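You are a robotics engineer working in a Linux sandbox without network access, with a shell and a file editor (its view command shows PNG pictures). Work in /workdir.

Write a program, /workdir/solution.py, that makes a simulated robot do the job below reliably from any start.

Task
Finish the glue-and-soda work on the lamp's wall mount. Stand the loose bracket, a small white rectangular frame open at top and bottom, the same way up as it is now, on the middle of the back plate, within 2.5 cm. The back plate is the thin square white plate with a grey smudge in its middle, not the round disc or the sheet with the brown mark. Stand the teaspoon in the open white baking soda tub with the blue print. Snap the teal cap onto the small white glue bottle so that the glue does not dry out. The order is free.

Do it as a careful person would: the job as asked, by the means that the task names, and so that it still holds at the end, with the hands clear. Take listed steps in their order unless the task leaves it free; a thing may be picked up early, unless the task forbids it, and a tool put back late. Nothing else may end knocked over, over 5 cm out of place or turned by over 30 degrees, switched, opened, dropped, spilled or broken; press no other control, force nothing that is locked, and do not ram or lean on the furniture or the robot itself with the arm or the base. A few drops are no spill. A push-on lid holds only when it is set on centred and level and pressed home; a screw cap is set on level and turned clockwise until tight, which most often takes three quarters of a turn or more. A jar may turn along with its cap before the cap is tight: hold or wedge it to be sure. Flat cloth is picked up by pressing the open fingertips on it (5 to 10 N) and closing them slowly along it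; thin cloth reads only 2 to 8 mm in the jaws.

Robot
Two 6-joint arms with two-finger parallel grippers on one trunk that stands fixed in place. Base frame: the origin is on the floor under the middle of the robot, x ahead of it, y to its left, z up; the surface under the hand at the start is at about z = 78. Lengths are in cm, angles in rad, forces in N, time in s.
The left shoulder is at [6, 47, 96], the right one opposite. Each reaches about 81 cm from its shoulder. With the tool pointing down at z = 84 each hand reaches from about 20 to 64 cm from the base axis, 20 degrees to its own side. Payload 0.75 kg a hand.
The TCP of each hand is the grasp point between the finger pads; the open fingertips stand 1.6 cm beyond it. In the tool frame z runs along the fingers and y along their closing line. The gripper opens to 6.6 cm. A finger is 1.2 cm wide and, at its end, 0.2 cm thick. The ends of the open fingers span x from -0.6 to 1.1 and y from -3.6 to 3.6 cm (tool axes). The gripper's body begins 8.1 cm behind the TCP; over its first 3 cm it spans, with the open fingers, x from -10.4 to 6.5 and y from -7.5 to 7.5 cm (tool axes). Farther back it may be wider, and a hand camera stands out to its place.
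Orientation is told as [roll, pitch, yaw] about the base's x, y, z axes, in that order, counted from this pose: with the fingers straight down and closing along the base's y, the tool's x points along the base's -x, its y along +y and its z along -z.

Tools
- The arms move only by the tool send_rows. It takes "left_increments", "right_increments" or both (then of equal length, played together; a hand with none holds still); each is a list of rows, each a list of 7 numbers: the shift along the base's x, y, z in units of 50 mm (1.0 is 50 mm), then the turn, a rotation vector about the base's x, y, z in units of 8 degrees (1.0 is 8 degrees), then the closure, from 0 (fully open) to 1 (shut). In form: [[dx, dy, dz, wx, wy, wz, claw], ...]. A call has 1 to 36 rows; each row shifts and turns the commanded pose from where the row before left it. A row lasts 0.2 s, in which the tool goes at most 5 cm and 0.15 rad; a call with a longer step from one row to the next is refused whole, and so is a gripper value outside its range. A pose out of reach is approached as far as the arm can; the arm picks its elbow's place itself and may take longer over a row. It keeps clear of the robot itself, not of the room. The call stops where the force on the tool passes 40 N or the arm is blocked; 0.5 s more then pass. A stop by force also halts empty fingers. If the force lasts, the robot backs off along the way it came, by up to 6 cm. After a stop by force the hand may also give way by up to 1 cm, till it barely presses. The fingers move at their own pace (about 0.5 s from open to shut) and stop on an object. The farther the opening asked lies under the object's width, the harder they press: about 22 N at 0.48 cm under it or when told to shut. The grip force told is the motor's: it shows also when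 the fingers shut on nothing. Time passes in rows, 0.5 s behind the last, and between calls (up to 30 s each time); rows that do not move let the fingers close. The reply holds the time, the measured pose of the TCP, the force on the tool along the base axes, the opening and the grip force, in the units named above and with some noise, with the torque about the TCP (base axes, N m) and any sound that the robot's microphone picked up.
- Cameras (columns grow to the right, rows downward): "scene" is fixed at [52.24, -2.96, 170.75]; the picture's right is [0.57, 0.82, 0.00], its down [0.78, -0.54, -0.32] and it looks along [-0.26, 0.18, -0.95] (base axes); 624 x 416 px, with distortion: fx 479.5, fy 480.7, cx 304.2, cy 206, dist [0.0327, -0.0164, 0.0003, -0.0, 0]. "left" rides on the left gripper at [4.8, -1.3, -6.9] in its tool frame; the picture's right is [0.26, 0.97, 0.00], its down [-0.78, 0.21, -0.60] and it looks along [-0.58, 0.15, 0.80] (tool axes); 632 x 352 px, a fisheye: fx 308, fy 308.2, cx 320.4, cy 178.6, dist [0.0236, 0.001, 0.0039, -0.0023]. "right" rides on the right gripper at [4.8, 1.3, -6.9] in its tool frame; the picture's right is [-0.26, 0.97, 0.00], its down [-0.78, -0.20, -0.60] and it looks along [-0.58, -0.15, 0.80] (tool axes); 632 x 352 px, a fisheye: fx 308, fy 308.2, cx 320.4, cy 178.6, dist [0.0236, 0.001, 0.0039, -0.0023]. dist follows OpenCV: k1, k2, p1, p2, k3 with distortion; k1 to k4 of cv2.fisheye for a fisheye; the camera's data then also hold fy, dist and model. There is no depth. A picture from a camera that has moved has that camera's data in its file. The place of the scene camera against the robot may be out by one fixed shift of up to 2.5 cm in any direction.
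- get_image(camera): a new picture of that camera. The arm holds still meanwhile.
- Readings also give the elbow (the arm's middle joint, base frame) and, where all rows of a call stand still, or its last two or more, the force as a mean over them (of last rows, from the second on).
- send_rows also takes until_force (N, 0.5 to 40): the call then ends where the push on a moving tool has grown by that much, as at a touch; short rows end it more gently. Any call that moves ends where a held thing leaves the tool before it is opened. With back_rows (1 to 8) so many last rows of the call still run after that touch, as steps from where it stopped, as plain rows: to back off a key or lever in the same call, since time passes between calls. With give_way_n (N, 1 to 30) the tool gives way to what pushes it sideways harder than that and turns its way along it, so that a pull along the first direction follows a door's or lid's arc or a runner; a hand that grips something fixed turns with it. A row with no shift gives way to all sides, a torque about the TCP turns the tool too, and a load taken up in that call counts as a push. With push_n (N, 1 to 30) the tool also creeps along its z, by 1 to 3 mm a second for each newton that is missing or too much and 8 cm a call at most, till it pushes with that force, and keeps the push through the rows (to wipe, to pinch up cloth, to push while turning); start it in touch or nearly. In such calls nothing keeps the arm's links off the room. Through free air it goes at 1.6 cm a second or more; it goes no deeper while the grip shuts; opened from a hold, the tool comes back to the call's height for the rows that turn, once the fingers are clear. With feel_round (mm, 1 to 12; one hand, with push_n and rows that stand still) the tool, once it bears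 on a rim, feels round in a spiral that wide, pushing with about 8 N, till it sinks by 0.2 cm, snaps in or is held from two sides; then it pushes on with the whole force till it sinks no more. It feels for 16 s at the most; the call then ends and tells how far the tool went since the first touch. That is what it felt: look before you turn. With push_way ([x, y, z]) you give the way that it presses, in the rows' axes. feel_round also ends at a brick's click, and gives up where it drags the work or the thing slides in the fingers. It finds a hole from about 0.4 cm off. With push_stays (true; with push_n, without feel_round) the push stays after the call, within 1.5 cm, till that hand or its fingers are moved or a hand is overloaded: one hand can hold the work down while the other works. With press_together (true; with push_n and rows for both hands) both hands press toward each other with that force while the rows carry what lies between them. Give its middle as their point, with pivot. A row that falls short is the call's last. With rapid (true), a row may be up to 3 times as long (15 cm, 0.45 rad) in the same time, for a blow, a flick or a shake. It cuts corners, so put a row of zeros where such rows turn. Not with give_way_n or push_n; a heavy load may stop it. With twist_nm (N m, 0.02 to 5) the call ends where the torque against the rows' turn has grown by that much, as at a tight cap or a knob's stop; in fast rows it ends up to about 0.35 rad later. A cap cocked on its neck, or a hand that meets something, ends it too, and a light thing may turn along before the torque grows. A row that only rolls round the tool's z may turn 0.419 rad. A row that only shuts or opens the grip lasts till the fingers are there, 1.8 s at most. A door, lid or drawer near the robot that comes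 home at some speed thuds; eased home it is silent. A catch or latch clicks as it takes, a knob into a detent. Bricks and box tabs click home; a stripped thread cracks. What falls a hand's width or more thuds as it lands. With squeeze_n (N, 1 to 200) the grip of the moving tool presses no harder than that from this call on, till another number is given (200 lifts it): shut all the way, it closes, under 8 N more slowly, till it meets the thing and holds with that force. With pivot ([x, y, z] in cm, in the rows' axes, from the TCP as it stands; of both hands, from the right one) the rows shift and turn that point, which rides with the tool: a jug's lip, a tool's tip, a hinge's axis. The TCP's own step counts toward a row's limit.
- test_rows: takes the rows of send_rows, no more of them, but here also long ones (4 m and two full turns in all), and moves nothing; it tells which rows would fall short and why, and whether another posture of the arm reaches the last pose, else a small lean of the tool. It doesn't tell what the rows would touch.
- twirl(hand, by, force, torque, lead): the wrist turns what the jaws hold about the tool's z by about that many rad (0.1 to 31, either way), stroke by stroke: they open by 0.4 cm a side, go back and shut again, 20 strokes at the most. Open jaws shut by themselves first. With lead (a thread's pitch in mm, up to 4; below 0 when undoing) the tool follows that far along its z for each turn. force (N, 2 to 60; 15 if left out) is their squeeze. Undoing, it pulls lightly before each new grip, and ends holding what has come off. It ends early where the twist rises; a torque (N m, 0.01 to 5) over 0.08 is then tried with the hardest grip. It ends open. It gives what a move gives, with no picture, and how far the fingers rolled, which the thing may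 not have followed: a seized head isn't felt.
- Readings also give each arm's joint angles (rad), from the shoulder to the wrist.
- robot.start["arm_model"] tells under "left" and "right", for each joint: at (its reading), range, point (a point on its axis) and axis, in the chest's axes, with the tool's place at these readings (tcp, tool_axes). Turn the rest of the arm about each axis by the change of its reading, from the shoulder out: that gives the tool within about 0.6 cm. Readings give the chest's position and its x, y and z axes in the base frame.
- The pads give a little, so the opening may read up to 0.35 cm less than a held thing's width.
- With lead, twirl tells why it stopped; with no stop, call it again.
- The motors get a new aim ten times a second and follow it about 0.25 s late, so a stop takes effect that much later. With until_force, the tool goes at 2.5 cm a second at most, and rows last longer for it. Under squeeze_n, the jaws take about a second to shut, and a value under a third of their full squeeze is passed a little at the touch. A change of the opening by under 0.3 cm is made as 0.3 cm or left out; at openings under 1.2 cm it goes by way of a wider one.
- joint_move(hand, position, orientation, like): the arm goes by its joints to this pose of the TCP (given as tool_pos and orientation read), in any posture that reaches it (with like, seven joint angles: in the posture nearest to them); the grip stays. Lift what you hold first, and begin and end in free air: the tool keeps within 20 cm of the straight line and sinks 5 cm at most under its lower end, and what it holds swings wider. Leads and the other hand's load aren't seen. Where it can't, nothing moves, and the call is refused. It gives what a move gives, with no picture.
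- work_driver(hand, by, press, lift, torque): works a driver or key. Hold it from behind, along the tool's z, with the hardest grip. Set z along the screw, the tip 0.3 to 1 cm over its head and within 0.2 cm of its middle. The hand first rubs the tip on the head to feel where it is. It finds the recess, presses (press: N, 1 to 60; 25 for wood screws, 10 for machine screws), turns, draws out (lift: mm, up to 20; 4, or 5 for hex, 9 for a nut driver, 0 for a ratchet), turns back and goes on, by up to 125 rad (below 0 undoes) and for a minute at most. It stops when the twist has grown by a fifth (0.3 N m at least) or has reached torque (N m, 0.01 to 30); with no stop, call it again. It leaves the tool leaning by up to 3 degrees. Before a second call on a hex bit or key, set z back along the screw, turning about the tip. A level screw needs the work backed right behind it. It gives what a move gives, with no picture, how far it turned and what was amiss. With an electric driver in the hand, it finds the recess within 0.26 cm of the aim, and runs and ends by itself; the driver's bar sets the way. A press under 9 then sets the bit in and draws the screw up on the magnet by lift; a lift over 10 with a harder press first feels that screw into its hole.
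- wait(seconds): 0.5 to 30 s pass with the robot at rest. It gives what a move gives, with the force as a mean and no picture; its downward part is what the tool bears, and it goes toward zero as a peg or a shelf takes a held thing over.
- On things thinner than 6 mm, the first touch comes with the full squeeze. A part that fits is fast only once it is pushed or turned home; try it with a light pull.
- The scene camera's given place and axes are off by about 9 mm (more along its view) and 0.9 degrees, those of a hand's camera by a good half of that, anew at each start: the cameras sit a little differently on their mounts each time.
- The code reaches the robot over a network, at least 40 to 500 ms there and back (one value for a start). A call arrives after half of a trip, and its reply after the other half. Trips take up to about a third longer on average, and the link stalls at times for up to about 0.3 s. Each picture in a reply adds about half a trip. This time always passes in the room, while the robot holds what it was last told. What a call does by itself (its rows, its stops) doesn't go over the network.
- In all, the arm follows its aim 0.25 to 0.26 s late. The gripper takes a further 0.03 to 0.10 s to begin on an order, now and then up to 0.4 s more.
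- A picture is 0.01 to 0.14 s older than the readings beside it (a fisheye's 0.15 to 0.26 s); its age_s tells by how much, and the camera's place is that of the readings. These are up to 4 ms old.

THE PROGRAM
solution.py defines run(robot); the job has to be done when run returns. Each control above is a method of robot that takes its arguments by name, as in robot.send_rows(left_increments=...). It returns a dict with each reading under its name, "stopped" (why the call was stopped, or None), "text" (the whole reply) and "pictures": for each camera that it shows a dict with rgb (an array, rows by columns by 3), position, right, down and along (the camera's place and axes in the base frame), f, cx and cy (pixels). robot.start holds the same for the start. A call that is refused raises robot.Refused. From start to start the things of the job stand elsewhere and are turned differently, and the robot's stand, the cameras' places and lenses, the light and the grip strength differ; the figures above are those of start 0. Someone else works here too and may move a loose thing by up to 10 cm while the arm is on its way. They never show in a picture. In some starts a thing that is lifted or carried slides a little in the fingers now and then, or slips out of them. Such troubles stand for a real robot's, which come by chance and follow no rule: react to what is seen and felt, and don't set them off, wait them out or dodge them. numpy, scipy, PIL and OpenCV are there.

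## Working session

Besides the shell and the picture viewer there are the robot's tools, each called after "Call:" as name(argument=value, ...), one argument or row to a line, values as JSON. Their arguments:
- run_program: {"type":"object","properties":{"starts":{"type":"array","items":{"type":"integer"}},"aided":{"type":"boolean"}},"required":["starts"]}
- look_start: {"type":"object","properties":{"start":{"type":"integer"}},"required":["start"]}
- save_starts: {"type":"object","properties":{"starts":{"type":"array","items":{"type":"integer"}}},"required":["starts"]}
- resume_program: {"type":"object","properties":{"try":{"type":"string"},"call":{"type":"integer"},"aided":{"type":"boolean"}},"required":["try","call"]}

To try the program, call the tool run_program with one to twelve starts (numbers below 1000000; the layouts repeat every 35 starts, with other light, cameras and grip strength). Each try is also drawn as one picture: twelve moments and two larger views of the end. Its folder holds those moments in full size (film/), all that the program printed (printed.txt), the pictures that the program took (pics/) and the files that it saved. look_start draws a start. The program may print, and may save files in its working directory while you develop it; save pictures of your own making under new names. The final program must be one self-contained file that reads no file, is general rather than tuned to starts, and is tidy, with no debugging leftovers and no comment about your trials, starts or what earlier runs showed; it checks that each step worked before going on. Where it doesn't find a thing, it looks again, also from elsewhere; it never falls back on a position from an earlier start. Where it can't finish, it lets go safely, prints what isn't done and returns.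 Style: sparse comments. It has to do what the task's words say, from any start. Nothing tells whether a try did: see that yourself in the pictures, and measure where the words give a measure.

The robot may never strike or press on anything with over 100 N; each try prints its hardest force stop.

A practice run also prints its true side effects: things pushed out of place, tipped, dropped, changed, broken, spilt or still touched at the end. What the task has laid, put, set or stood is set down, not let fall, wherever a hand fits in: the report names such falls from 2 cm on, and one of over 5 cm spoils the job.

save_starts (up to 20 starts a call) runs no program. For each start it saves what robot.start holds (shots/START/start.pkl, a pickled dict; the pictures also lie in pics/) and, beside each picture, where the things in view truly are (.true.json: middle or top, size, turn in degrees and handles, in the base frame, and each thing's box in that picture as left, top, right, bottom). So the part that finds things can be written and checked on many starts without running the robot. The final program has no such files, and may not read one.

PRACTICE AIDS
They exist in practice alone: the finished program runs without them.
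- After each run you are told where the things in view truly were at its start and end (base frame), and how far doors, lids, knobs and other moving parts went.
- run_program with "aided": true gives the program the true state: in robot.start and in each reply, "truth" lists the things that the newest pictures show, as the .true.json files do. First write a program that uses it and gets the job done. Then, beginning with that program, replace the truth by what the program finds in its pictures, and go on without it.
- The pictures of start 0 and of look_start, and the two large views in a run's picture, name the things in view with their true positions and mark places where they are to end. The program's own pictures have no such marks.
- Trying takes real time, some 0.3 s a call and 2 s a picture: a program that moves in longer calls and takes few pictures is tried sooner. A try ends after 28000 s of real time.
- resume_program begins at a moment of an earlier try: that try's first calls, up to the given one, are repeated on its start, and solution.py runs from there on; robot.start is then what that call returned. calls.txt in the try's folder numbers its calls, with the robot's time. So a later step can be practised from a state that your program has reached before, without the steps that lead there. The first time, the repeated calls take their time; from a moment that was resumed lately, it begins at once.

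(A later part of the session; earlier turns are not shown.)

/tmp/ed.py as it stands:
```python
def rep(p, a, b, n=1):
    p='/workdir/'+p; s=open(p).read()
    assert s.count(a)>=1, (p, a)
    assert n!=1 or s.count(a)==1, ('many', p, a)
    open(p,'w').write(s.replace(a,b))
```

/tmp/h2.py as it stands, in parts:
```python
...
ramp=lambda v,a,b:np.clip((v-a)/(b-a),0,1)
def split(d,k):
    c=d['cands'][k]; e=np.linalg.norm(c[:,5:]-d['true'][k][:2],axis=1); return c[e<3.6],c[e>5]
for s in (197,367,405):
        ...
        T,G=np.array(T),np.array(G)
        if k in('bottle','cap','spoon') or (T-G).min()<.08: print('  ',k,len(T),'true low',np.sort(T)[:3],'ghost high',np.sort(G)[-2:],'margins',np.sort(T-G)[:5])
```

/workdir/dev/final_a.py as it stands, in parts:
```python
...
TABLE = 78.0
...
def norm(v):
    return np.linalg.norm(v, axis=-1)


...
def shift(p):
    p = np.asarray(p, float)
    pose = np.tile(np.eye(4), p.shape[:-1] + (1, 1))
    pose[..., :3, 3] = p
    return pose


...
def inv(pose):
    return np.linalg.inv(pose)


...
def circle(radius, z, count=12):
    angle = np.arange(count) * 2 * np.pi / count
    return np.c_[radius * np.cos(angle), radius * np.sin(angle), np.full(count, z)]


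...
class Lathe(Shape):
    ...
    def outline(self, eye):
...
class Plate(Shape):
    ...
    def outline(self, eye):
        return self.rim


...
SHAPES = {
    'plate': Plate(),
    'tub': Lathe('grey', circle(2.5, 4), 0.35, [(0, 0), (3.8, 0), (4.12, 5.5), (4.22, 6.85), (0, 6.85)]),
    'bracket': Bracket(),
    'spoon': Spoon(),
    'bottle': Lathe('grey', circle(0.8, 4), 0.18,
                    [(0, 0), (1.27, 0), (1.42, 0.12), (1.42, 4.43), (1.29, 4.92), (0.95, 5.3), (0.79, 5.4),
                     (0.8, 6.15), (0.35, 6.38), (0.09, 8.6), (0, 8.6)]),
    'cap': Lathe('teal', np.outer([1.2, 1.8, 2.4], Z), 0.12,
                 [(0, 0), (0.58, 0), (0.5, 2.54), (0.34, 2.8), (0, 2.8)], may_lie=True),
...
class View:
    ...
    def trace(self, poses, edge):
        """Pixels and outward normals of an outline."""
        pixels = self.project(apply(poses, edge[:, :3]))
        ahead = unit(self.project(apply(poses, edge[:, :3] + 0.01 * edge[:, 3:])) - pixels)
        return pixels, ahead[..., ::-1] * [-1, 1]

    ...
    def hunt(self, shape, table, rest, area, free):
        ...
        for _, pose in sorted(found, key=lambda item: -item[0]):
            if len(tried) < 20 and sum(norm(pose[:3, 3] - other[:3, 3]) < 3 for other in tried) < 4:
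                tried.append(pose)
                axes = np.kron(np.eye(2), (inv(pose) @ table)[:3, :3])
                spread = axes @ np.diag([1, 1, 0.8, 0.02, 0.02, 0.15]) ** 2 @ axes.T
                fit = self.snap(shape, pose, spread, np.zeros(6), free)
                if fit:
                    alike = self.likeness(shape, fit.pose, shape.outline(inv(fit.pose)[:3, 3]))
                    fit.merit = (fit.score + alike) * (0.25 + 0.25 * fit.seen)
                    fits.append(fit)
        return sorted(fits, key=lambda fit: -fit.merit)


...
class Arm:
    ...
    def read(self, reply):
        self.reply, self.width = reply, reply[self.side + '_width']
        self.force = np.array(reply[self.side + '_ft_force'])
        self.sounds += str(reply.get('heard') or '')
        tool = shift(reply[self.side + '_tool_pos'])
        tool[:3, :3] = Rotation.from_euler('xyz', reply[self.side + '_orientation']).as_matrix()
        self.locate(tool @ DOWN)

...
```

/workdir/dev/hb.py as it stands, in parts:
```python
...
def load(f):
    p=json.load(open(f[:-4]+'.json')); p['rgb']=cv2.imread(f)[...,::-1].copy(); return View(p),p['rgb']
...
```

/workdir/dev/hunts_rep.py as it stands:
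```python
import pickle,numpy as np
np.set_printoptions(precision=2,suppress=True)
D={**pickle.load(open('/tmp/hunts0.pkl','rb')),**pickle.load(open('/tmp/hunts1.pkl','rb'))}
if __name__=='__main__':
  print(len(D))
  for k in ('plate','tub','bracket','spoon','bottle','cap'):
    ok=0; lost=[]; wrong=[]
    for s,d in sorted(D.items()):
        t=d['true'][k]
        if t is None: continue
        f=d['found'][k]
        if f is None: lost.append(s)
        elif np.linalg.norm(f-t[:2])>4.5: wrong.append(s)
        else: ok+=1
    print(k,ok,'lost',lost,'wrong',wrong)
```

```bash
cd /workdir; sed -i "s/c=d\['cands'\]\[k\]; e=/c=d['cands'][k].reshape(-1,7); e=/; s/c\[e<3.6\],c\[e>5\]/c[e<4.5],c[e>5.5]/; s/if k in('bottle','cap','spoon') or/if k in('bottle','cap') or/" /tmp/h2.py; python3 /tmp/h2.py | tail -n +7; python3 - <<'E'
import cv2,numpy as np,glob,sys
sys.path.insert(0,'dev')
from hb import *
f=sorted(glob.glob('runs/022_start197/pics/00[2-5]_scene.png'))[0]
v,rgb=load(f); im=rgb[...,::-1].copy()
for p,c in (((23.76,-36.5),(0,0,255)),((28.87,-15.57),(0,255,0))):
    P=inv(v.pose)@shift([*p,TABLE])
    for q in v.trace(P,SHAPES['bottle'].outline(inv(P)[:3,3]))[0][::4]: cv2.circle(im,tuple(q.astype(int).tolist()),0,c,-1)
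cv2.imwrite('/tmp/v.png',im)
E
grep HUNT runs/022_start197/out.txt | head -8
```

```text
now
   spoon 113 true low [0.73 0.75 0.75] ghost high [0.68 0.7 ] margins [0.06 0.11 0.13 0.14 0.14]
   bottle 113 true low [0.48 0.54 0.57] ghost high [0.66 0.67] margins [-0.08 -0.07 -0.02  0.03  0.03]
   cap 112 true low [0.59 0.69 0.78] ghost high [0.25 0.35] margins [0.55 0.55 0.58 0.59 0.69]
lin
   spoon 113 true low [0.73 0.75 0.76] ghost high [0.69 0.72] margins [0.05 0.07 0.12 0.13 0.14]
   bottle 113 true low [0.53 0.58 0.59] ghost high [0.69 0.7 ] margins [-0.11 -0.01  0.01  0.03  0.03]
   cap 112 true low [0.63 0.73 0.78] ghost high [0.32 0.41] margins [0.49 0.51 0.52 0.63 0.68]
ramp.3-.8
   spoon 113 true low [0.73 0.75 0.76] ghost high [0.71 0.74] margins [0.02 0.04 0.09 0.11 0.12]
   bottle 113 true low [0.55 0.6  0.61] ghost high [0.74 0.74] margins [-0.14 -0.03 -0.    0.    0.03]
   cap 112 true low [0.65 0.76 0.78] ghost high [0.28 0.38] margins [0.52 0.56 0.56 0.65 0.75]
both
   spoon 113 true low [0.77 0.8  0.8 ] ghost high [0.74 0.75] margins [0.06 0.08 0.08 0.09 0.13]
   bottle 113 true low [0.6  0.6  0.64] ghost high [0.74 0.74] margins [-0.13 -0.02  0.01  0.03  0.03]
   cap 112 true low [0.65 0.76 0.82] ghost high [0.28 0.38] margins [0.52 0.56 0.61 0.65 0.75]
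1.3s
   bottle 113 true low [0.48 0.54 0.56] ghost high [0.67 0.67] margins [-0.11 -0.    0.02  0.03  0.04]
   cap 112 true low [0.63 0.74 0.81] ghost high [0.31 0.43] margins [0.52 0.54 0.56 0.63 0.74]
1.3s both
   bottle 113 true low [0.56 0.57 0.58] ghost high [0.71 0.72] margins [-0.15 -0.03  0.01  0.02  0.04]
   cap 112 true low [0.67 0.78 0.81] ghost high [0.33 0.45] margins [0.47 0.52 0.57 0.67 0.73]
1.5s lin
   bottle 113 true low [0.51 0.51 0.55] ghost high [0.68 0.69] margins [-0.16 -0.01  0.01  0.03  0.04]
   cap 112 true low [0.68 0.79 0.8 ] ghost high [0.38 0.53] margins [0.43 0.48 0.49 0.68 0.68]
HUNT plate [43.79 30.12 78.  ] [41.9, 29.2, 78.1]
HUNT tub [59.41 -3.79 78.  ] [57.4, -4.8, 81.5]
HUNT bracket [31.15 11.66 78.  ] [29.5, 11.0, 80.0]
HUNT spoon [ 38.71 -26.08  78.  ] [36.6, -26.7, 78.7]
HUNT bottle [ 23.95 -36.46  78.  ] [27.5, -18.6, 82.3]
HUNT cap [35.19  5.37 78.  ] None
HUNT bottle [ 26.62 -14.54  78.  ] [27.5, -18.6, 82.3]
HUNT bottle False [27.6, -18.5, 82.3]
```

View /tmp/v.png

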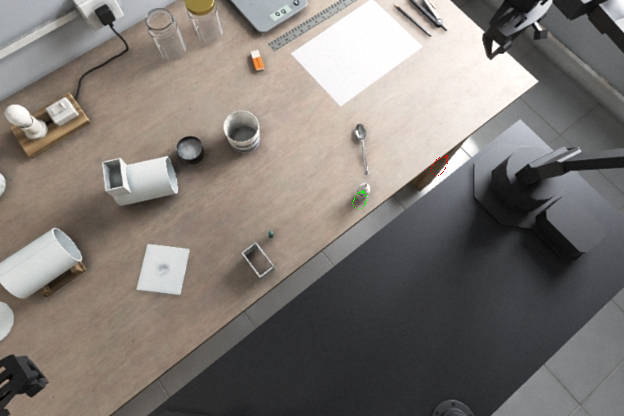

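```bash
cd /workdir; cp -r src src_bak_033; python3 - <<'E'
import sys; sys.path.insert(0,'dev'); sys.path.insert(0,'/tmp')
from hunts_rep import *
for k in ('bottle','cap','spoon'):
    S=[]
    for s,d in D.items():
        if d['true'][k] is None: continue
        c=d['cands'][k].reshape(-1,7); t=c[np.linalg.norm(c[:,5:]-d['true'][k][:2],axis=1)<4.5]
        if len(t): S.append(t[0,[0,4]])
    S=np.array(S); print(k,S[np.argsort(S[:,0])[:6]].T.tolist().__repr__()[:0],S[np.argsort(S[:,0])[:6]].T)
from ed import rep
p='src/b_shapes.py'; s=open(p).read()
a=s.index("    'bottle': Lathe"); b=s.index("    'cap': Lathe"); c=s.index("}\n",b)
open(p,'w').write(s[:a]+s[b:c]+s[a:b]+s[c:])
rep('src/c_view.py',"fit.merit = (fit.score + alike) * (0.25 + 0.25 * fit.seen)","fit.merit = (fit.score + alike) * (0.25 + 0.25 * fit.seen) - 0.08 * ramp(fit.score, 0.3, 0.15)")
E
sh mk.sh; cp dev/final_a.py solution.py; awk 'length>120' dev/clean.py
(OMP_NUM_THREADS=1 python3 dev/hunts.py 0 & OMP_NUM_THREADS=1 python3 dev/hunts.py 1; wait) 2>&1 | tail -5; python3 dev/hunts_rep.py; python3 /tmp/h2.py | sed -n 7,10p
```

```text
bottle  [[0.19 0.27 0.35 0.36 0.36 0.36]
 [0.57 0.63 0.48 0.61 0.64 0.61]]
cap  [[0.63 0.63 0.65 0.68 0.68 0.7 ]
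 [0.78 0.78 0.78 0.78 0.84 0.81]]
spoon  [[0.57 0.6  0.6  0.61 0.61 0.61]
 [0.73 0.77 0.8  0.75 0.78 0.77]]
113
plate 113 lost [] wrong []
tub 113 lost [] wrong []
bracket 113 lost [] wrong []
spoon 113 lost [] wrong []
bottle 110 lost [367, 405] wrong [197]
cap 113 lost [] wrong []
now
   spoon 113 true low [0.73 0.75 0.75] ghost high [0.68 0.7 ] margins [0.06 0.11 0.13 0.14 0.14]
   bottle 113 true low [0.48 0.54 0.56] ghost high [0.65 0.66] margins [-0.08 -0.08 -0.    0.02  0.04]
   cap 113 true low [0.6  0.69 0.77] ghost high [0.25 0.35] margins [0.52 0.55 0.6  0.69 0.71]
```

```bash
cd /workdir && cmp solution.py dev/final_a.py && echo same && wc -l solution.py src/*.py && cat mk.sh && diff -r src src_bak_033 | head -60
```

```text
same
  1395 solution.py
   106 src/a_geometry.py
   134 src/b_shapes.py
   207 src/c_view.py
   192 src/d_arm.py
   337 src/e_world.py
   419 src/f_jobs.py
  2790 total
cd /workdir; cat src/[a-y]_*.py > dev/clean.py; cat dev/clean.py $1 dev/tail.py > solution.py; python3 -c "import ast;ast.parse(open('solution.py').read())"
diff -r src/b_shapes.py src_bak_033/b_shapes.py
128,129d127
<     'cap': Lathe('teal', np.outer([1.2, 1.8, 2.4], Z), 0.12,
<                  [(0, 0), (0.58, 0), (0.5, 2.54), (0.34, 2.8), (0, 2.8)], may_lie=True),
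132a131,132
>     'cap': Lathe('teal', np.outer([1.2, 1.8, 2.4], Z), 0.12,
>                  [(0, 0), (0.58, 0), (0.5, 2.54), (0.34, 2.8), (0, 2.8)], may_lie=True),
diff -r src/c_view.py src_bak_033/c_view.py
194c194
<                     fit.merit = (fit.score + alike) * (0.25 + 0.25 * fit.seen) - 0.08 * ramp(fit.score, 0.3, 0.15)
---
>                     fit.merit = (fit.score + alike) * (0.25 + 0.25 * fit.seen)
```

```bash
cd /workdir && cat src/e_world.py
```

```text
# What is where

GOOD = 0.3  # merit of a fit that counts as a sighting
AREA = (21, 69, -46, 50)  # the part of the table that is searched: x from, to, y from, to
PLATFORM = (19, 85)  # front and top of the robot's own stand
SPACE = grid(np.arange(28, 78, 1.5), np.arange(-45, 60, 1.5), TABLE + np.arange(1, 12, 2.5))  # where clutter may be


class Thing:
    def __init__(self, name, belief):
        self.name, self.shape, self.belief = name, SHAPES[name], belief
        self.base, self.holder, self.girth = shift([np.mean(AREA[:2]), np.mean(AREA[2:]), TABLE]), None, 0
        self.lost, self.handled, self.fallen, self.placed = True, False, False, False
        self.last, self.mistakes = None, []  # where a hand last saw or left it, and where it was wrongly supposed

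    def frame(self):
        return self.belief.attach(self.holder.frame() if self.holder else self.belief.origin(), self.name, self.base)

    @property
    def pose(self):
        return self.frame()[0]

    @property
    def middle(self):
        return apply(self.pose, self.shape.hull).mean(0)

    @property
    def pivot(self):
        """The frame that errors are told in: between the finger pads, or else with the base's axes."""
        return inv(self.base) @ shift([PAD, 0, TIP - 0.5] if self.holder else self.base[:3, 3])

    def put(self, pose, sigma, holder=None):
        if self.holder:
            self.holder.load, self.last = None, pose[:3, 3]
        if holder:
            holder.load, self.handled, pose = self, True, inv(holder.pose) @ pose
        self.holder, self.base, self.lost = holder, pose, False
        self.belief.reset(self.name, sigma, self.pivot)

    def strayed(self, place):
        return 0 if self.last is None else norm((place - self.last)[:2])

    def miss(self, how='is not where it was expected'):
        self.lost, self.placed = True, False
        if self.last is None or self.strayed(self.pose[:3, 3]) > 3:
            self.mistakes.append(self.pose[:3, 3])
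        raise Setback(f'the {self.name} {how}')


class World:
    SLIDE, NUDGE = [0.4, 0.02, 0.5, 0.02, 0.12, 0.02], [0.8, 0.8, 0, 0, 0, 0.08]

    def __init__(self, robot):
        self.robot = robot
        sides = ('left', 'right')
        self.belief = Belief(['scene', *SHAPES] + [(s, part) for s in sides for part in ('joints', 'drift', 'mount')])
        self.belief.reset('scene', [1.5, 1.5, 2, 0.015, 0.015, 0.015])
        self.arms = [Arm(robot, side, self.belief) for side in sides]
        self.things = {name: Thing(name, self.belief) for name in SHAPES}
        self.clutter, self.votes = SPACE, np.zeros((2, len(SPACE)))
        self.view = self.viewer = self.backdrop = None

    def known(self):
        return [thing for thing in self.things.values() if not thing.lost]

    def shoot(self, arm=None):
        name = arm.side if arm else 'scene'
        self.view, self.viewer = View(self.robot.get_image(camera=name)['pictures'][name]), arm
        if arm:
            arm.locate(self.view.pose @ inv(arm.mount))

    def camera(self):
        arm = self.viewer
        if arm:
            return self.belief.attach(arm.frame(), (arm.side, 'mount'), arm.mount)
        return self.belief.attach(self.belief.origin(), 'scene', self.view.pose)

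    def mask(self, things=(), margin=3):
        """Pixels that neither the robot nor some things cover."""
        solids = [part for arm in self.arms for part in arm.solids()[:4 if arm is self.viewer else None]]
        solids += [apply(thing.pose, thing.shape.hull) for thing in things]
        solids = [apply(inv(self.camera()[0]), points) for points in solids]
        return self.view.without([points for points in solids if points[:, 2].min() > 0], margin)

    def measure(self, shape, frame, free, least=GOOD):
        """Fits a shape near its frame in the newest picture; a fit of enough merit goes into the belief."""
        camera = self.camera()
        pose, slopes = inv(camera[0]) @ frame[0], adjoint(inv(frame[0])) @ (frame[1] - camera[1])
        spread = slopes @ self.belief.cov @ slopes.T + np.diag([0.025] * 3 + [0.004] * 3) ** 2
        fit = self.view.track(shape, pose, spread, free)
        if fit and fit.merit > least:
            self.belief.update(slopes, spread, fit)
        return fit

    def spot(self, thing, least=GOOD):
        """The fit of a thing, or None if it is out of sight."""
        eye = self.camera()[0][:3, 3]
        distance = np.inf if thing.name == 'plate' else norm(thing.middle - eye)
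        nearer = [other for other in self.known() if other is not thing and other.name not in ('plate', 'spoon')
                  and norm(other.middle - eye) < distance]
        return self.measure(thing.shape, thing.frame(), self.mask(nearer), least)

    def mind_shift(self, thing):
        """Loosens what is known of a thing's pose if it fits the picture clearly better a little way off."""
        before, cov = self.spot(thing, np.inf), self.belief.cov.copy()
        if before and before.seen > 0.3:
            self.belief.widen(thing.name, self.SLIDE if thing.holder else self.NUDGE, thing.pivot)
            after = self.spot(thing, np.inf)
            if not after or after.merit < max(GOOD + 0.05, before.merit + 0.05):
                self.belief.cov = cov

    def look(self, arm=None, doubted=None):
        """Takes a picture and tells how well each thing that should be in it fits, as far as it is in sight."""
        self.shoot(arm)
        for thing in filter(None, (arm and arm.load, doubted)):
            self.mind_shift(thing)
        fits = {thing: self.spot(thing, np.inf) for thing in self.known()}
        fits = {thing: self.spot(thing) for thing in sorted(filter(fits.get, fits), key=lambda t: -fits[t].merit)}
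        if arm and self.view.pose[2, 3] > TABLE + 22:
            self.chart()
        return {thing: fit.merit / min(1, 2 * fit.seen) for thing, fit in fits.items() if fit}

    def chart(self):
        """Space counts as clutter until pictures show the table or a known thing through it."""
        view, eye, free = self.sight()
        points, feet = apply(eye, SPACE), apply(eye, SPACE * [1, 1, 0] + TABLE * Z)
        pixels, feet, other = view.project(points), view.project(feet), self.mask(self.known(), 8)
        if self.viewer:
            warm, ahead = view.tones[..., 1], points[:, 2] > 0
            usual = np.percentile(np.r_[0, sample(warm, feet)[ahead * sample(other, feet) > 0.5]], 70)
            self.votes[1] += ahead * sample(blurred(1.5 * free - 2 * other * ramp(usual - warm, 0.15, 0.3), 2), pixels)
        else:
            odd = blurred(other * (1 - view.colours['bare']), 2)
            filled = (sample(odd, pixels) > 0.6) & (sample(blurred(odd, 6), feet) > 0.15)
            self.votes[0] = sample(free, pixels) * np.where(filled, -2, 99)
        self.clutter = SPACE[self.votes.sum(0) < 0.5]

    def confirm(self, thing, *arms, least=GOOD):
        """Checks by some hands' cameras, or else from above, that a thing is still at its place."""
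        merits = [seen[thing] for seen in (self.look(arm, thing) for arm in arms) if thing in seen]
        if (max(merits) if merits else self.look().get(thing, 1)) < least:
            thing.miss()
        if merits:
            thing.last = thing.pose[:3, 3]

    def classify(self):
        self.view.classify(inv(self.camera()[0]) @ shift(TABLE * Z), self.mask())

    def hunt(self, thing, area=AREA):
        """Searches the newest picture for a thing whose place is not known."""
        camera, slopes = self.camera()
        table = inv(camera) @ shift(TABLE * Z)
        rests, options = thing.shape.rests[:None if thing.fallen else 1], []
        taken = [other for other in self.known() if other.name != 'plate' or not thing.handled]
        free = self.mask(taken)
        fits = [(rest, fit) for rest in rests for fit in self.view.hunt(thing.shape, table, rest, area, free)]
        for rest, fit in fits:
            pose = camera @ fit.pose
            sight = pose[:3, 3] - camera[:3, 3]
            place = camera[:3, 3] + sight * (TABLE + rest[2, 3] - camera[2, 3]) / sight[2]
            merit = fit.merit - 0.15 * sum(norm(place - other) < 2 for other in thing.mistakes)
            merit -= 0.1 * ramp(thing.strayed(place), 12, 30) + 0.04 * (rest is not rests[0])
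            if not self.viewer and thing.strayed(place) > 4:  # what lay there from the start is something else
                edge = thing.shape.outline(inv(fit.pose)[:3, 3])
                merit -= 0.5 * max(0, self.backdrop.match(thing.shape, fit.pose, edge, self.backdrop.free, 0.5)[0])
            options.append((merit, shift(place - rest[:3, 3]) @ turn(2, bearing((pose @ inv(rest))[:, 0])) @ rest))
        merit, pose = max(options, key=lambda option: option[0], default=(0, None))
        if merit > 0.55:
            thing.put(pose, [0.4, 0.4, 0.01, 0, 0, 0.1])
            self.belief.tie(thing.name, adjoint(thing.pivot)[:, :2] @ (adjoint(shift(-pose[:3, 3])) @ slopes)[:2])
            self.spot(thing)

    def sight(self):
        return self.view, inv(self.camera()[0]), self.mask()

    def seek(self, shape, poses, sigma, sights):
        """The pose, near one of those given, that some pictures best agree on, and its merit."""
        spread, options = np.diag(sigma) ** 2, []
        scores = [sum(view.match(shape, eye @ pose, shape.outline(inv(eye @ pose)[:3, 3]), free, 3)[0]
                      for view, eye, free in sights) for pose in poses]
        for pose in poses[np.argsort(scores)[-8:]]:
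            fits = [view.track(shape, eye @ pose, spread, free) for view, eye, free in sights]
            merits = [fit.merit if fit else 0 for fit in fits]
            best = np.argmax(merits)
            fitted = inv(sights[best][1]) @ fits[best].pose if fits[best] else pose
            options.append((fitted, np.mean(sorted(merits)[-2:])))
        return max(options, key=lambda option: option[1])

    def survey(self):
        """With the arms aside, checks every thing from above and notes what else stands on the table."""
        for arm in self.arms:
            self.park(arm)
        for thing, merit in self.look().items():
            thing.lost = merit < GOOD and not thing.holder and not thing.placed
        self.classify()
        self.backdrop = self.backdrop or self.view
        for thing in self.things.values():
            if thing.lost:
                self.hunt(thing)
        if not any(arm.load for arm in self.arms):
            self.chart()

    def nearest(self, point):
        return min(self.arms, key=lambda arm: norm(arm.shoulder - point) - 99 * bool(arm.load))

    def examine(self, thing):
        """Which way up a fallen thing lies shows only from its side."""
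        point, across = thing.middle, thing.pose[:3, 1]
        arm = self.nearest(point)
        if self.overlook(arm, point, bearing(across * np.sign(across @ (point - arm.shoulder))), slant=0.3):
            thing.lost = True
            self.look(arm)
            self.hunt(thing, np.repeat(point[:2], 2) + (-3.9, 3.9, -3.9, 3.9))
            thing.lost = False

    def find(self, thing):
        """Searches the table with the hands' cameras, outward from where a lost thing was last."""
        last = (thing.pose[:3, 3] if thing.last is None else thing.last) * [1, 1, 0] + TABLE * Z
        points = grid([29, 43, 57], np.arange(-36, 46, 18), [TABLE])
        for point in [last, *points[np.argsort(norm(points - last))]]:
            arm = self.nearest(point)
            if thing.lost and self.overlook(arm, point, distance=26):
                self.look(arm)
                self.classify()
                self.hunt(thing, (max(point[0] - 16, AREA[0]), point[0] + 16, point[1] - 16, point[1] + 16))
        if thing.fallen and not thing.lost and not thing.holder:
            self.examine(thing)
        if thing.lost:
            thing.fallen = True
            raise Setback(f'the {thing.name} was not found')

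    def gaps(self, arm, joints, width, ignore=()):
        """Clearance of the arm and its load from the table, from the things and from the clutter."""
        centres, radii = arm.balls(joints, width)
        heights = (centres[..., 2] - radii)[:, radii > 0]
        clouds = [np.zeros((1, 3))]
        for thing in self.known():
            if thing not in ignore and thing.holder is arm:
                load = apply(arm.links(joints)[2] @ inv(arm.pose) @ thing.pose, thing.shape.cloud[::2])
                centres, radii = np.hstack([centres, load]), np.r_[radii, np.zeros(load.shape[1])]
                heights = np.hstack([heights, load[..., 2]])
            elif thing not in ignore:
                clouds.append(apply(thing.pose, thing.shape.cloud))
        floor = np.where(centres[..., 0] - radii < PLATFORM[0], centres[..., 2] - radii - PLATFORM[1], 9).min(1)
        hard, soft = ((cKDTree(np.vstack(points)).query(centres, distance_upper_bound=9)[0] - radii).min(1)
                      for points in (clouds, [clouds[0], self.clutter]))
        return np.minimum(floor, heights.min(1) - TABLE), hard, soft

    def room(self, thing, poses):
        """Clearance of a thing at each pose from all else on the table."""
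        others = [apply(other.pose, other.shape.cloud) for other in self.known() if other is not thing]
        points = apply(poses, thing.shape.hull)
        gaps = cKDTree(np.vstack([self.clutter, *others])).query(points)[0]
        return np.minimum(gaps, points[..., 0] - AREA[0]).min(1)

    def cost(self, arm, goals, width, ignore=(), least=0.5):
        """Infinite for poses that are out of reach or leave less than the least gap."""
        cost = arm.strain(goals)
        able = np.isfinite(cost)
        if able.any():
            floor, hard, soft = self.gaps(arm, arm.solve(goals[able]), width, ignore)
            hard = np.minimum(floor, hard)
            tightness = 3 * ramp(hard, least + 2, least) ** 3 + 6 * ramp(soft, 2.3, -0.2) ** 2
            cost[able] += np.where(hard < least, np.inf, tightness)
        return cost

    def travel(self, arm, goal):
        """Goes to a goal by the lowest route that is clear."""
        routes = [arm.route(goal, lift) for lift in (0, 0.08, 0.16, 0.26, 0.4)]
        risks = []
        for route in routes:
            gaps = np.minimum(self.gaps(arm, route, arm.width), [[3], [4], [2]])
            narrowing = np.minimum(gaps[:, 0], gaps[:, -1]) - gaps.min(1)
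            risks.append(ramp(narrowing, 0.3, 3) @ (10, 10, 3) + 3 * ramp(gaps[1, 4:-4].min(), 4, 0))
        arm.follow(routes[np.argmin(np.array(risks) + 0.05 * np.arange(len(routes)))])

    def withdraw(self, arm):
        """Straight up, until the fingers and their load are above the things."""
        parts = arm.solids()[:4] + ([apply(arm.load.pose, arm.load.shape.hull)] if arm.load else [])
        rise = TABLE + (6 if arm.load is self.things['bracket'] else 11) - np.vstack(parts)[:, 2].min()
        if rise > 0.5:
            arm.move(shift(rise * Z) @ arm.pose, 2)

    def park(self, arm):
        """Clears the view from above; a load stays low over the table."""
        goals = pointing([[30, np.copysign(52, arm.shoulder[1]), TABLE + 27]], 0, 0)
        if arm.load:
            goals = shift(np.vstack([circle(24, 0, 24), circle(24, 6, 24)])) @ arm.pose
            places = goals[:, :3, 3]
            cost = self.cost(arm, goals, arm.width, least=2) + 0.1 * (norm(places - arm.shoulder) + places[:, 2])
            cost += 5 * ramp(places[:, 0], 32, 24)
            goals = goals[np.argsort(cost)[:min(1, np.isfinite(cost).sum())]]
        if len(goals) and norm(arm.pose[:3, 3] - goals[0, :3, 3]) > 6:
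            self.travel(arm, goals[0])

    def other(self, arm):
        return self.arms[1 - self.arms.index(arm)]

    def overlook(self, arm, point, facing=None, distance=20, slant=0, busy=None):
        """Turns the camera to a point, clear of the places where the other arm is busy; tells whether it could."""
        yaw, tilt = grid(np.arange(0, 360, 15), np.arange(-20, 71, 10)).T * DEG
        width, off_axis = (arm.width, 0.27) if arm.load else (6.6, 0.4)
        goals = pointing(point, yaw, tilt) @ shift([off_axis * (distance + 7) - 4.8, 0, -distance])
        cost = self.cost(arm, goals, width, least=2) + 1.5 * (tilt - slant) ** 2 + 99 * (tilt < slant - 0.5)
        cost += 0.1 * norm(arm.solve(goals) - arm.joints) ** 2 if facing is None else 4 - 4 * np.cos(yaw - facing)
        for share in (0.4, 0.6, 0.8, 1) if busy else ():
            centres, radii = arm.balls(arm.joints + share * (arm.solve(goals) - arm.joints), width)
            cost += 99 * ((busy.query(centres, distance_upper_bound=15)[0] - radii).min(1) < 9)
        if cost.min() < 99:
            if not busy:
                self.park(self.other(arm))
            self.travel(arm, goals[cost.argmin()])
            if arm.width < width - 0.5:
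                arm.grip(width)
        return cost.min() < 99

    def observe(self, arm, thing, worker, goal):
        """Posts a hand to watch a thing from its own side, clear of the worker's way to a goal."""
        busy = cKDTree(np.vstack(worker.balls(worker.route(goal)[::8], worker.width)[0]))
        return any(self.overlook(arm, thing.middle + 2 * Z, bearing(thing.middle - arm.shoulder), distance, 0.9, busy)
                   for distance in (23, 29))

    def inspect(self, arm, thing, facing=None):
        if self.overlook(arm, thing.middle, facing):
            self.confirm(thing, arm)

    def practise(self, arm, things):
        """Learns the errors of an arm from its own fingers and from views of things."""
        for width in (0, 6.6):
            arm.grip(width)
            self.shoot(arm)
            self.measure(Fingers(arm.width), arm.frame(), self.view.free)
        for thing, swing in zip(things, (-0.9, 0.9)):
            self.overlook(arm, thing.middle, bearing(thing.middle - arm.shoulder) + swing)
            self.look(arm)
        arm.practised = True
```

```bash
cd /workdir && cat src/f_jobs.py
```

```text
# The jobs

class Hold:
    """A place to grip a thing at, the axis that the jaws close along (None: across a round thing) and its width."""

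    def __init__(self, spot, axis, width, opening, depth, cost=0.0, leans=(0,)):
        self.spot, self.axis, self.width, self.opening = np.array([spot]), axis, width, opening
        self.depth, self.cost, self.leans = depth, cost, leans

    def tools(self, pose):
        """Tool poses for this hold on a thing at a pose, and their costs."""
        across = np.cross(pose[:3, 2], Z) if self.axis is None else pose[:3, :3] @ self.axis
        if norm(across) < 0.4:
            yaws = np.arange(0, 360, 15) * DEG
        else:
            yaws = bearing(across) + np.array([-90, 90]) * DEG
        yaw, tilt, lean = grid(yaws, np.arange(-45, 46, 15) * DEG, self.leans).T
        spot = apply(pose, self.spot)[0]
        tools = pointing(spot, yaw, tilt) @ turn(0, lean) @ shift([-PAD, 0, self.depth - TIP])
        tips = apply(tools, grid([PAD - 0.5, PAD + 0.5], [-self.opening / 2, self.opening / 2], [TIP]))
        low = ramp(spot[2] - TABLE, 0.85, 0.25)  # a low spot needs the fingertips right on the table
        tools = shift(np.outer(np.maximum(TABLE - 0.25 * low - tips[..., 2].min(1), 0), Z)) @ tools
        return tools, self.cost + 3 * low + tilt ** 2 + 6 * np.abs(lean) + (np.inf if abs(across[2]) > 0.4 else 0)


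class Job:
    """Takes a thing to its target."""
    squeeze, needs_watching = 200, True

    def __init__(self, world):
        self.world, (self.thing, self.target) = world, (world.things[name] for name in self.names)
        self.arm = self.hold = self.origin = self.goal = self.eyes = None

    def endings(self, arm, hold, grasp, joints, goals, cost):
        """What it costs to bring the thing to each goal with a grasp."""
        tools, world = goals @ grasp, self.world
        hovers, outline = shift(self.hover * Z) @ tools, apply(self.target.pose, self.target.shape.hull)
        cost = cost + world.cost(arm, tools, hold.opening, [self.thing]) + arm.strain(hovers)
        cost += 0.7 * (1 + tools[:, 2, 2]) + 0.03 * norm(arm.solve(tools) - joints) ** 2
        return cost + 0.5 * ramp(arm.sees(hovers, outline, hold.width), 0.5, 0.2)

    def ways(self, pose, goals, cost):
        """Arm, hold and grasp for the thing at a pose, and for each such way a row of costs, one to a goal."""
        ways, table = [None], [np.full(len(goals), np.inf)]
        for arm in self.world.arms:
            options = []
            for hold in self.holds:
                tools, costs = hold.tools(pose)
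                for back, share in ((0, 1), (4, 0.3), (9, 0.3)):
                    costs += share * self.world.cost(arm, tools @ shift(-back * Z), hold.opening, [self.thing])
                options += [(costs[i], hold, tools[i]) for i in np.flatnonzero(np.isfinite(costs))]
            for start, hold, tool in sorted(options, key=lambda option: option[0])[:40]:
                ways.append((arm, hold, inv(pose) @ tool))
                table.append(start + self.endings(*ways[-1], arm.solve(tool), goals, cost))
        return ways, np.array(table)

    def stops(self):
        """Free places on the table to set the thing down at, and their costs."""
        x, y, yaw = grid(np.arange(29, 54, 4), np.arange(-32, 33, 4), np.arange(0, 360, 45) * DEG)[::3].T
        stops = shift(np.c_[x, y, 0 * x + TABLE]) @ turn(2, yaw)
        cost = 0.03 * sum(norm(stops[:, :3, 3] - thing.middle) for thing in (self.thing, self.target))
        free = self.world.room(self.thing, stops) > 3
        return stops[free], cost[free]

    def relay(self, stops, cost):
        """The stop that is cheapest together with the way on from it, and what both cost."""
        cheap = np.argsort(cost)[:min(90, np.isfinite(cost).sum()):4]
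        totals = {i: cost[i] + min(99, self.ways(stops[i], *self.goals())[1].min()) for i in cheap}
        return min(totals.items(), key=lambda item: item[1], default=(None, np.inf))

    def plan(self):
        """The arm and the grasp that lead to the target, or to a stop on the way if that is much easier."""
        ways, table = self.ways(self.thing.pose, *self.goals())
        if table.min() > 9:
            stops, cost = self.stops()
            detours, legs = self.ways(self.thing.pose, stops, cost)
            stop, total = self.relay(stops, legs.min(0))
            if total + 2 < table.min():
                return detours[legs[:, stop].argmin()]
        if not np.isfinite(table.min()):
            self.thing.lost = self.thing.fallen = True
            raise Setback(f'no arm can take the {self.thing.name}')
        return ways[table.min(1).argmin()]

    def pick(self):
        world, thing, looked = self.world, self.thing, []
        while True:
            arm, hold, grasp = self.plan()
            self.arm, self.hold = arm, hold
            if arm in looked:
                break
            if not arm.practised:
                world.practise(arm, [self.target, thing])
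            world.inspect(arm, self.target)
            world.inspect(arm, thing)
            looked.append(arm)
        world.park(world.other(arm))
        arm.grip(hold.opening)
        world.travel(arm, thing.pose @ grasp @ shift(-9 * Z))
        world.confirm(thing, arm)
        for back in (5, 3, 1.5, 0.6, 0):
            arm.move(thing.pose @ grasp @ shift(-back * Z), 1.5)
            if back > 1:
                world.confirm(thing, arm, least=GOOD / 2)
        arm.grip(0, self.squeeze)
        thing.girth = max(0.05, hold.width - 0.7)
        if not thing.girth < arm.width < hold.width + 0.5:
            thing.miss('was not gripped')
        self.origin, held = arm.pose, inv(arm.pose) @ thing.pose
        held[1, 3] -= apply(held, hold.spot)[0, 1]
        thing.put(arm.pose @ held, self.play, arm)
        arm.move(shift(3 * Z) @ arm.pose, 1.5)
        if not self.mind_roll():
            world.look(arm)

    def mind_roll(self):
        return False

    def in_hand(self, goals, cost):
        return self.endings(self.arm, self.hold, inv(self.thing.pose) @ self.arm.pose, self.arm.joints, goals, cost)

    def above(self, height, goal=None):
        goal = self.target.pose @ self.goal if goal is None else goal
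        return shift(height * Z) @ goal @ inv(self.thing.pose) @ self.arm.pose

    def approach(self, heights):
        """Carries the thing over its goal and down, looking before each step; the other hand may have to help see."""
        world, arm, (goals, cost) = self.world, self.arm, self.goals()
        cost = self.in_hand(goals, cost)
        world.park(world.other(arm))
        if not np.isfinite(cost.min()):
            self.set_aside()
            raise Setback(f'the {self.thing.name} has to be taken anew')
        self.goal, self.eyes = inv(self.target.pose) @ goals[cost.argmin()], [arm]
        if world.gaps(arm, arm.solve(arm.pose)[None], arm.width)[1] < 1:
            world.withdraw(arm)
        world.travel(arm, self.above(self.hover))
        if self.needs_watching and world.observe(world.other(arm), self.target, arm, self.above(0)):
            self.eyes.append(world.other(arm))
        for height in (self.hover, *heights):
            arm.move(self.above(height), 1.5)
            if self.mind_roll():
                world.withdraw(arm)
                return self.approach(heights)
            world.confirm(self.target, *self.eyes, least=GOOD if height == self.hover else GOOD / 2)

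    def let_go(self):
        arm = self.arm
        self.thing.put(self.thing.pose, [0.3, 0.3, 0.2, 0.03, 0.03, 0.05])
        arm.grip(self.hold.opening)
        arm.move(shift(7 * unit(Z - 0.5 * arm.pose[:3, 2])) @ arm.pose, 1.5)

    def resting_place(self):
        """A free place for the held thing, on its usual side or else as it is held; failing that, where it was."""
        back = self.origin @ inv(self.arm.pose) @ self.thing.pose
        back[2, 3] += max(0, TABLE - apply(back, self.thing.shape.hull)[:, 2].min())
        as_held = inv(shift([*back[:2, 3], TABLE]) @ turn(2, bearing(back[:, 0]))) @ back
        stops, cost = self.stops()
        for rest in (np.eye(4), as_held):
            best, _ = self.relay(stops, self.in_hand(stops @ rest, cost))
            if best is not None:
                return stops[best] @ rest
        return back

    def set_aside(self):
        stop = self.resting_place()
        self.world.travel(self.arm, self.above(4, stop))
        for height in (1.5, 0.5, 0):
            self.world.look(self.arm)
            self.arm.move(self.above(height, stop), 1)
        self.let_go()
        if stop[2, 2] < 0.9:
            self.thing.lost = self.thing.fallen = True

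    def facing(self):
        return bearing(self.target.middle - self.arm.shoulder)

    def sight(self):
        return self.world.sight()

    def arrived(self):
        """Looks at the target from several sides and tells whether the thing is there."""
        world, thing, sights = self.world, self.thing, []
        thing.placed, facing = False, self.facing()
        for swing in (0.5, -0.5, 1.8, -1.8):
            world.inspect(self.arm, self.target, facing + swing)
            sights.append(self.sight())
            if len(sights) > 1:
                shape, poses, sigma = self.rests()
                pose, merit = world.seek(shape, poses, sigma, sights[-3:])
                if merit > self.least:
                    thing.put(pose, sigma)
                    thing.placed = self.settled()
                    return True
        return False

    def check(self):
        self.arrived()
        if not self.thing.placed:
            raise Setback(f'the {self.thing.name} has not ended as it should')

    def attempt(self):
        world, thing = self.world, self.thing
        world.survey()
        world.find(self.target)
        left_near = thing.handled and not thing.holder and thing.strayed(self.target.middle) < 12
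        if not (left_near and self.arrived()):
            world.find(thing)
            self.carry()
        elif not thing.placed:
            self.mend()

    def carry(self):
        if not self.thing.holder:
            self.pick()
        self.deliver()
        self.check()

    def mend(self):
        self.carry()

    def recover(self):
        if self.arm:
            if self.arm.load:
                self.arm.play([], rests=4)
            elif self.arm.claw == 1:
                self.arm.grip(self.hold.opening)
            self.world.withdraw(self.arm)


class BracketJob(Job):
    names, task = ('bracket', 'plate'), 'stand the bracket on the back plate'
    holds = [Hold((0, 0, 2.8), Y, 4, 5.8, 1.5), *(Hold((x, 0, 3.2), Y, 4, 5.2, 0.9, 0.7) for x in (-2, 0, 2)),
             *(Hold((0, y, 3.3), Y, 0.3, 1.8, 0.7, 2.5) for y in (-1.85, 1.85)),
             *(Hold((x, 0, 3.3), X, 0.3, 1.8, 0.7, 2.5) for x in (-3.35, 3.35))]
    play, hover, least = [0.2, 0.05, 0.2, 0.01, 0.05, 0.02], 4, 0.27
    needs_watching = False

    def goals(self):
        yaws = np.arange(0, 360, 15) * DEG
        return self.target.pose @ shift(0.2 * Z) @ turn(2, yaws), 0 * yaws

    def deliver(self):
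        self.approach((2, 1, 0.4))
        self.arm.move(self.above(-0.1), 1)
        self.let_go()

    def rests(self):
        return self.thing.shape, self.goals()[0][:12], [0.7, 0.7, 0.1, 0.01, 0.01, 0.1]

    def settled(self):
        return norm(self.thing.pose[:3, 3] - self.target.pose[:3, 3]) < 1.5


class CapJob(Job):
    names, task = ('cap', 'bottle'), 'snap the cap onto the glue bottle'
    holds = [Hold((0, 0, 1.9), None, 1.2, 3.2, 0.8), Hold((0, 0, 1.9), None, 1.2, 2.2, 0.8, 0.7)]
    play, hover, least = [0.15, 0.04, 0.15, 0.02, 0.06, 0.02], 5, 0.4
    snapped = False

    def goals(self):
        yaws = np.arange(0, 360, 15) * DEG
        return self.target.pose @ shift(6.6 * Z) @ turn(2, yaws), 0 * yaws

    def deliver(self):
        arm = self.arm
        self.approach((3.6, 2.8))
        for _ in range(6):
            if norm(difference(self.above(2.5), arm.pose)[:2]) < 0.12:
                break
            arm.move(self.above(2.5), 1)
            self.world.confirm(self.target, *self.eyes)
        for height in (1.6, 0.8):
            arm.move(self.above(height), 1)
            self.world.confirm(self.target, *self.eyes, least=GOOD / 2)
        self.press(self.above(0))
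        self.let_go()

    def press(self, seat):
        """Bears down step by step, holding the line, until the cap snaps; then takes the load off again."""
        arm = self.arm
        start, sent, arm.sounds = arm.pose, np.zeros(6), ''
        for _ in range(20):
            step = difference(seat, arm.pose)
            sunk, step[2] = step[2], -0.35
            ended = arm.play(step, rests=2)
            sent = sent + step if ended else difference(arm.pose, start)
            if 'snap' in arm.sounds or not ended or arm.force[2] > 36 or sunk > 0.7:
                break
        arm.play([(difference(arm.pose, start) - sent) / 4] * 4)
        self.snapped = self.snapped or 'snap' in arm.sounds

    def mend(self):
        """A cap that slid in the grip before it snapped is pressed home with the shut fingertips."""
        world, bottle = self.world, self.target
        yaw, tilt = grid(np.arange(0, 360, 15), np.arange(-30, 31, 15)).T * DEG
        tools = pointing(apply(bottle.pose, 9.5 * Z[None])[0], yaw, tilt)
        tools = tools @ shift(-np.outer(PAD + 0.4 * np.sign(tilt), X) - TIP * Z)
        costs = {arm: world.cost(arm, tools, 0, [self.thing]) + arm.strain(shift(5 * Z) @ tools) + 8 * tilt ** 2
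                 for arm in world.arms}
        arm = self.arm = min(costs, key=lambda arm: costs[arm].min() - 0.5 * arm.practised)
        if not np.isfinite(costs[arm].min()):
            raise Setback('the cap is out of reach')
        touch = inv(bottle.pose) @ tools[costs[arm].argmin()]
        if not arm.practised:
            world.practise(arm, [bottle, bottle])
        world.inspect(arm, bottle, bearing(-(bottle.pose @ touch)[:, 0]))
        world.travel(arm, shift(5 * Z) @ bottle.pose @ touch)
        for height in (3, 1.8, 1.2):
            world.confirm(bottle, arm, least=GOOD / 2)
            arm.move(shift(height * Z) @ bottle.pose @ touch, 1.5)
        arm.grip(0)
        for height in (0.7, 0.3):
            arm.move(shift(height * Z) @ bottle.pose @ touch, 1)
        self.press(bottle.pose @ touch)
        arm.move(shift(6 * Z) @ arm.pose, 1.5)
        self.check()

    def rests(self):
        return self.thing.shape, self.goals()[0][:1], [0.2, 0.2, 0.3, 0.03, 0.03, 0.01]

    def settled(self):
        return self.snapped


class SpoonJob(Job):
    names, task = ('spoon', 'tub'), 'stand the teaspoon in the soda tub'
    holds = [*(Hold(Spoon.handle(x), Y, 0.55, 2.8, 1.0, 0.3 * abs(x + 0.3)) for x in (-2, -0.5, 0.3)),
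             *(Hold(Spoon.handle(x), Y, 0.55, 1.8, 1.0, 1.0, (-0.2, 0, 0.2)) for x in (-3.5, -2, -0.5, 0.8)),
             *(Hold(Spoon.handle(x), Y, 0.55, 1.4, 1.0, 3.0, (-0.55, -0.35, 0.35, 0.55)) for x in (-2, -0.5, 1.5)),
             Hold(Spoon.handle(-4.4), Y, 0.8, 2, 1.0, 3.5, (-0.2, 0, 0.2)),
             Hold((4.6, 0, 1.1), Y, 2.8, 3.9, 0.9, 4, (-0.2, 0, 0.2))]
    play, hover, least = [0.2, 0.05, 0.15, 0.05, 0.06, 0.03], 8, 0.34
    squeeze = 12

    def leaning(self, out, yaw, pitch, roll):
        tips = self.target.pose @ turn(2, yaw) @ shift(np.outer(out, X) + 0.6 * Z)
        return tips @ turn(1, pitch) @ turn(0, roll) @ shift([-7, 0, -0.7])

    def goals(self):
        yaw, pitch, roll = grid(np.arange(0, 360, 20), [52, 62, 72], np.arange(-90, 91, 30)).T * DEG
        goals, cost = self.leaning(2.6 * np.cos(pitch) + 0.2, yaw, pitch, roll), 0.2 * roll ** 2
        return np.vstack([goals, shift(1.2 * Z) @ goals]), np.r_[cost, cost + 4]

    def mind_roll(self):
        """Held by its edges, the flat handle may roll onto its faces; the other hand looks which way it went."""
        world, arm, spoon = self.world, self.arm, self.thing
        handle = shift(self.hold.spot[0]) @ turn(1, -0.2)
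        held = inv(arm.pose) @ spoon.pose @ handle
        if arm.width > 0.33 or abs(held[1, 2]) > 0.7:
            return False
        along, face = unit(held[:3, 0] * [1, 0, 1]), np.copysign(1, held[1, 2]) * Y
        held[:3, :3] = np.c_[along, np.cross(face, along), face]
        eye = world.other(arm) if world.observe(world.other(arm), spoon, arm, arm.pose) else arm
        world.shoot(eye)
        poses = arm.pose @ held @ turn(0, [0, np.pi]) @ inv(handle)
        play, merits = [0.3, 0.05, 0.3, 0.04, 0.15, 0.04], []
        for pose in poses:
            spoon.put(pose, play, arm)
            fit = world.spot(spoon, np.inf)
            merits.append(max(0.1, fit.merit if fit else 0))
        spoon.put(poses[np.argmax(merits)], play, arm)
        world.look(eye)
        return True

    def deliver(self):
        self.approach((7, 4, 2, 0.8))
        self.arm.move(self.above(0), 1)
        self.let_go()

    def facing(self):
        return bearing(-self.thing.pose[:, 0])

    def sight(self):
        """Leaves out the tub's own edges, which would pass for the handle."""
        view, eye, free = self.world.sight()
        tub = eye @ self.target.pose
        edges = np.vstack([self.target.shape.outline(inv(tub)[:3, 3])[:, :3], circle(4.1, 6.85, 80)])
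        for pixel in np.round(view.project(apply(tub, edges))).astype(int):
            cv2.circle(free, pixel.tolist(), 4, 0, -1)
        return view, eye, free

    def rests(self):
        yaw, pitch, roll = grid(np.arange(0, 360, 5), [43, 50, 58, 68], [0, 180]).T * DEG
        return Spoon(7), self.leaning(6.3 / np.tan(pitch) - 3.9, yaw, pitch, roll), [0.3, 0.3, 0.3, 0.25, 0.05, 0.05]

    def settled(self):
        return True


def perform(job, step):
    """Runs a step of a job; if it fails, the hand is brought back to a safe height."""
    for action in (step, *[job.recover] * 3):
        try:
            return action()
        except Exception as trouble:
            print(f'{job.task}: {trouble}')


def run(robot):
    world = World(robot)
    jobs = [kind(world) for kind in (BracketJob, CapJob, SpoonJob)]
    for _ in range(2):
        for job in jobs:
            for _ in range(5):
                if not job.thing.placed:
                    perform(job, job.attempt)
            for _ in range(3):
                if job.thing.holder:
                    perform(job, job.set_aside)
        for job in jobs[:-1]:
            if job.thing.placed:
                perform(job, job.check)
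        if all(job.thing.placed for job in jobs):
            break
    perform(jobs[-1], world.survey)
    for job in jobs:
        print('done:' if job.thing.placed else 'NOT DONE:', job.task)
```

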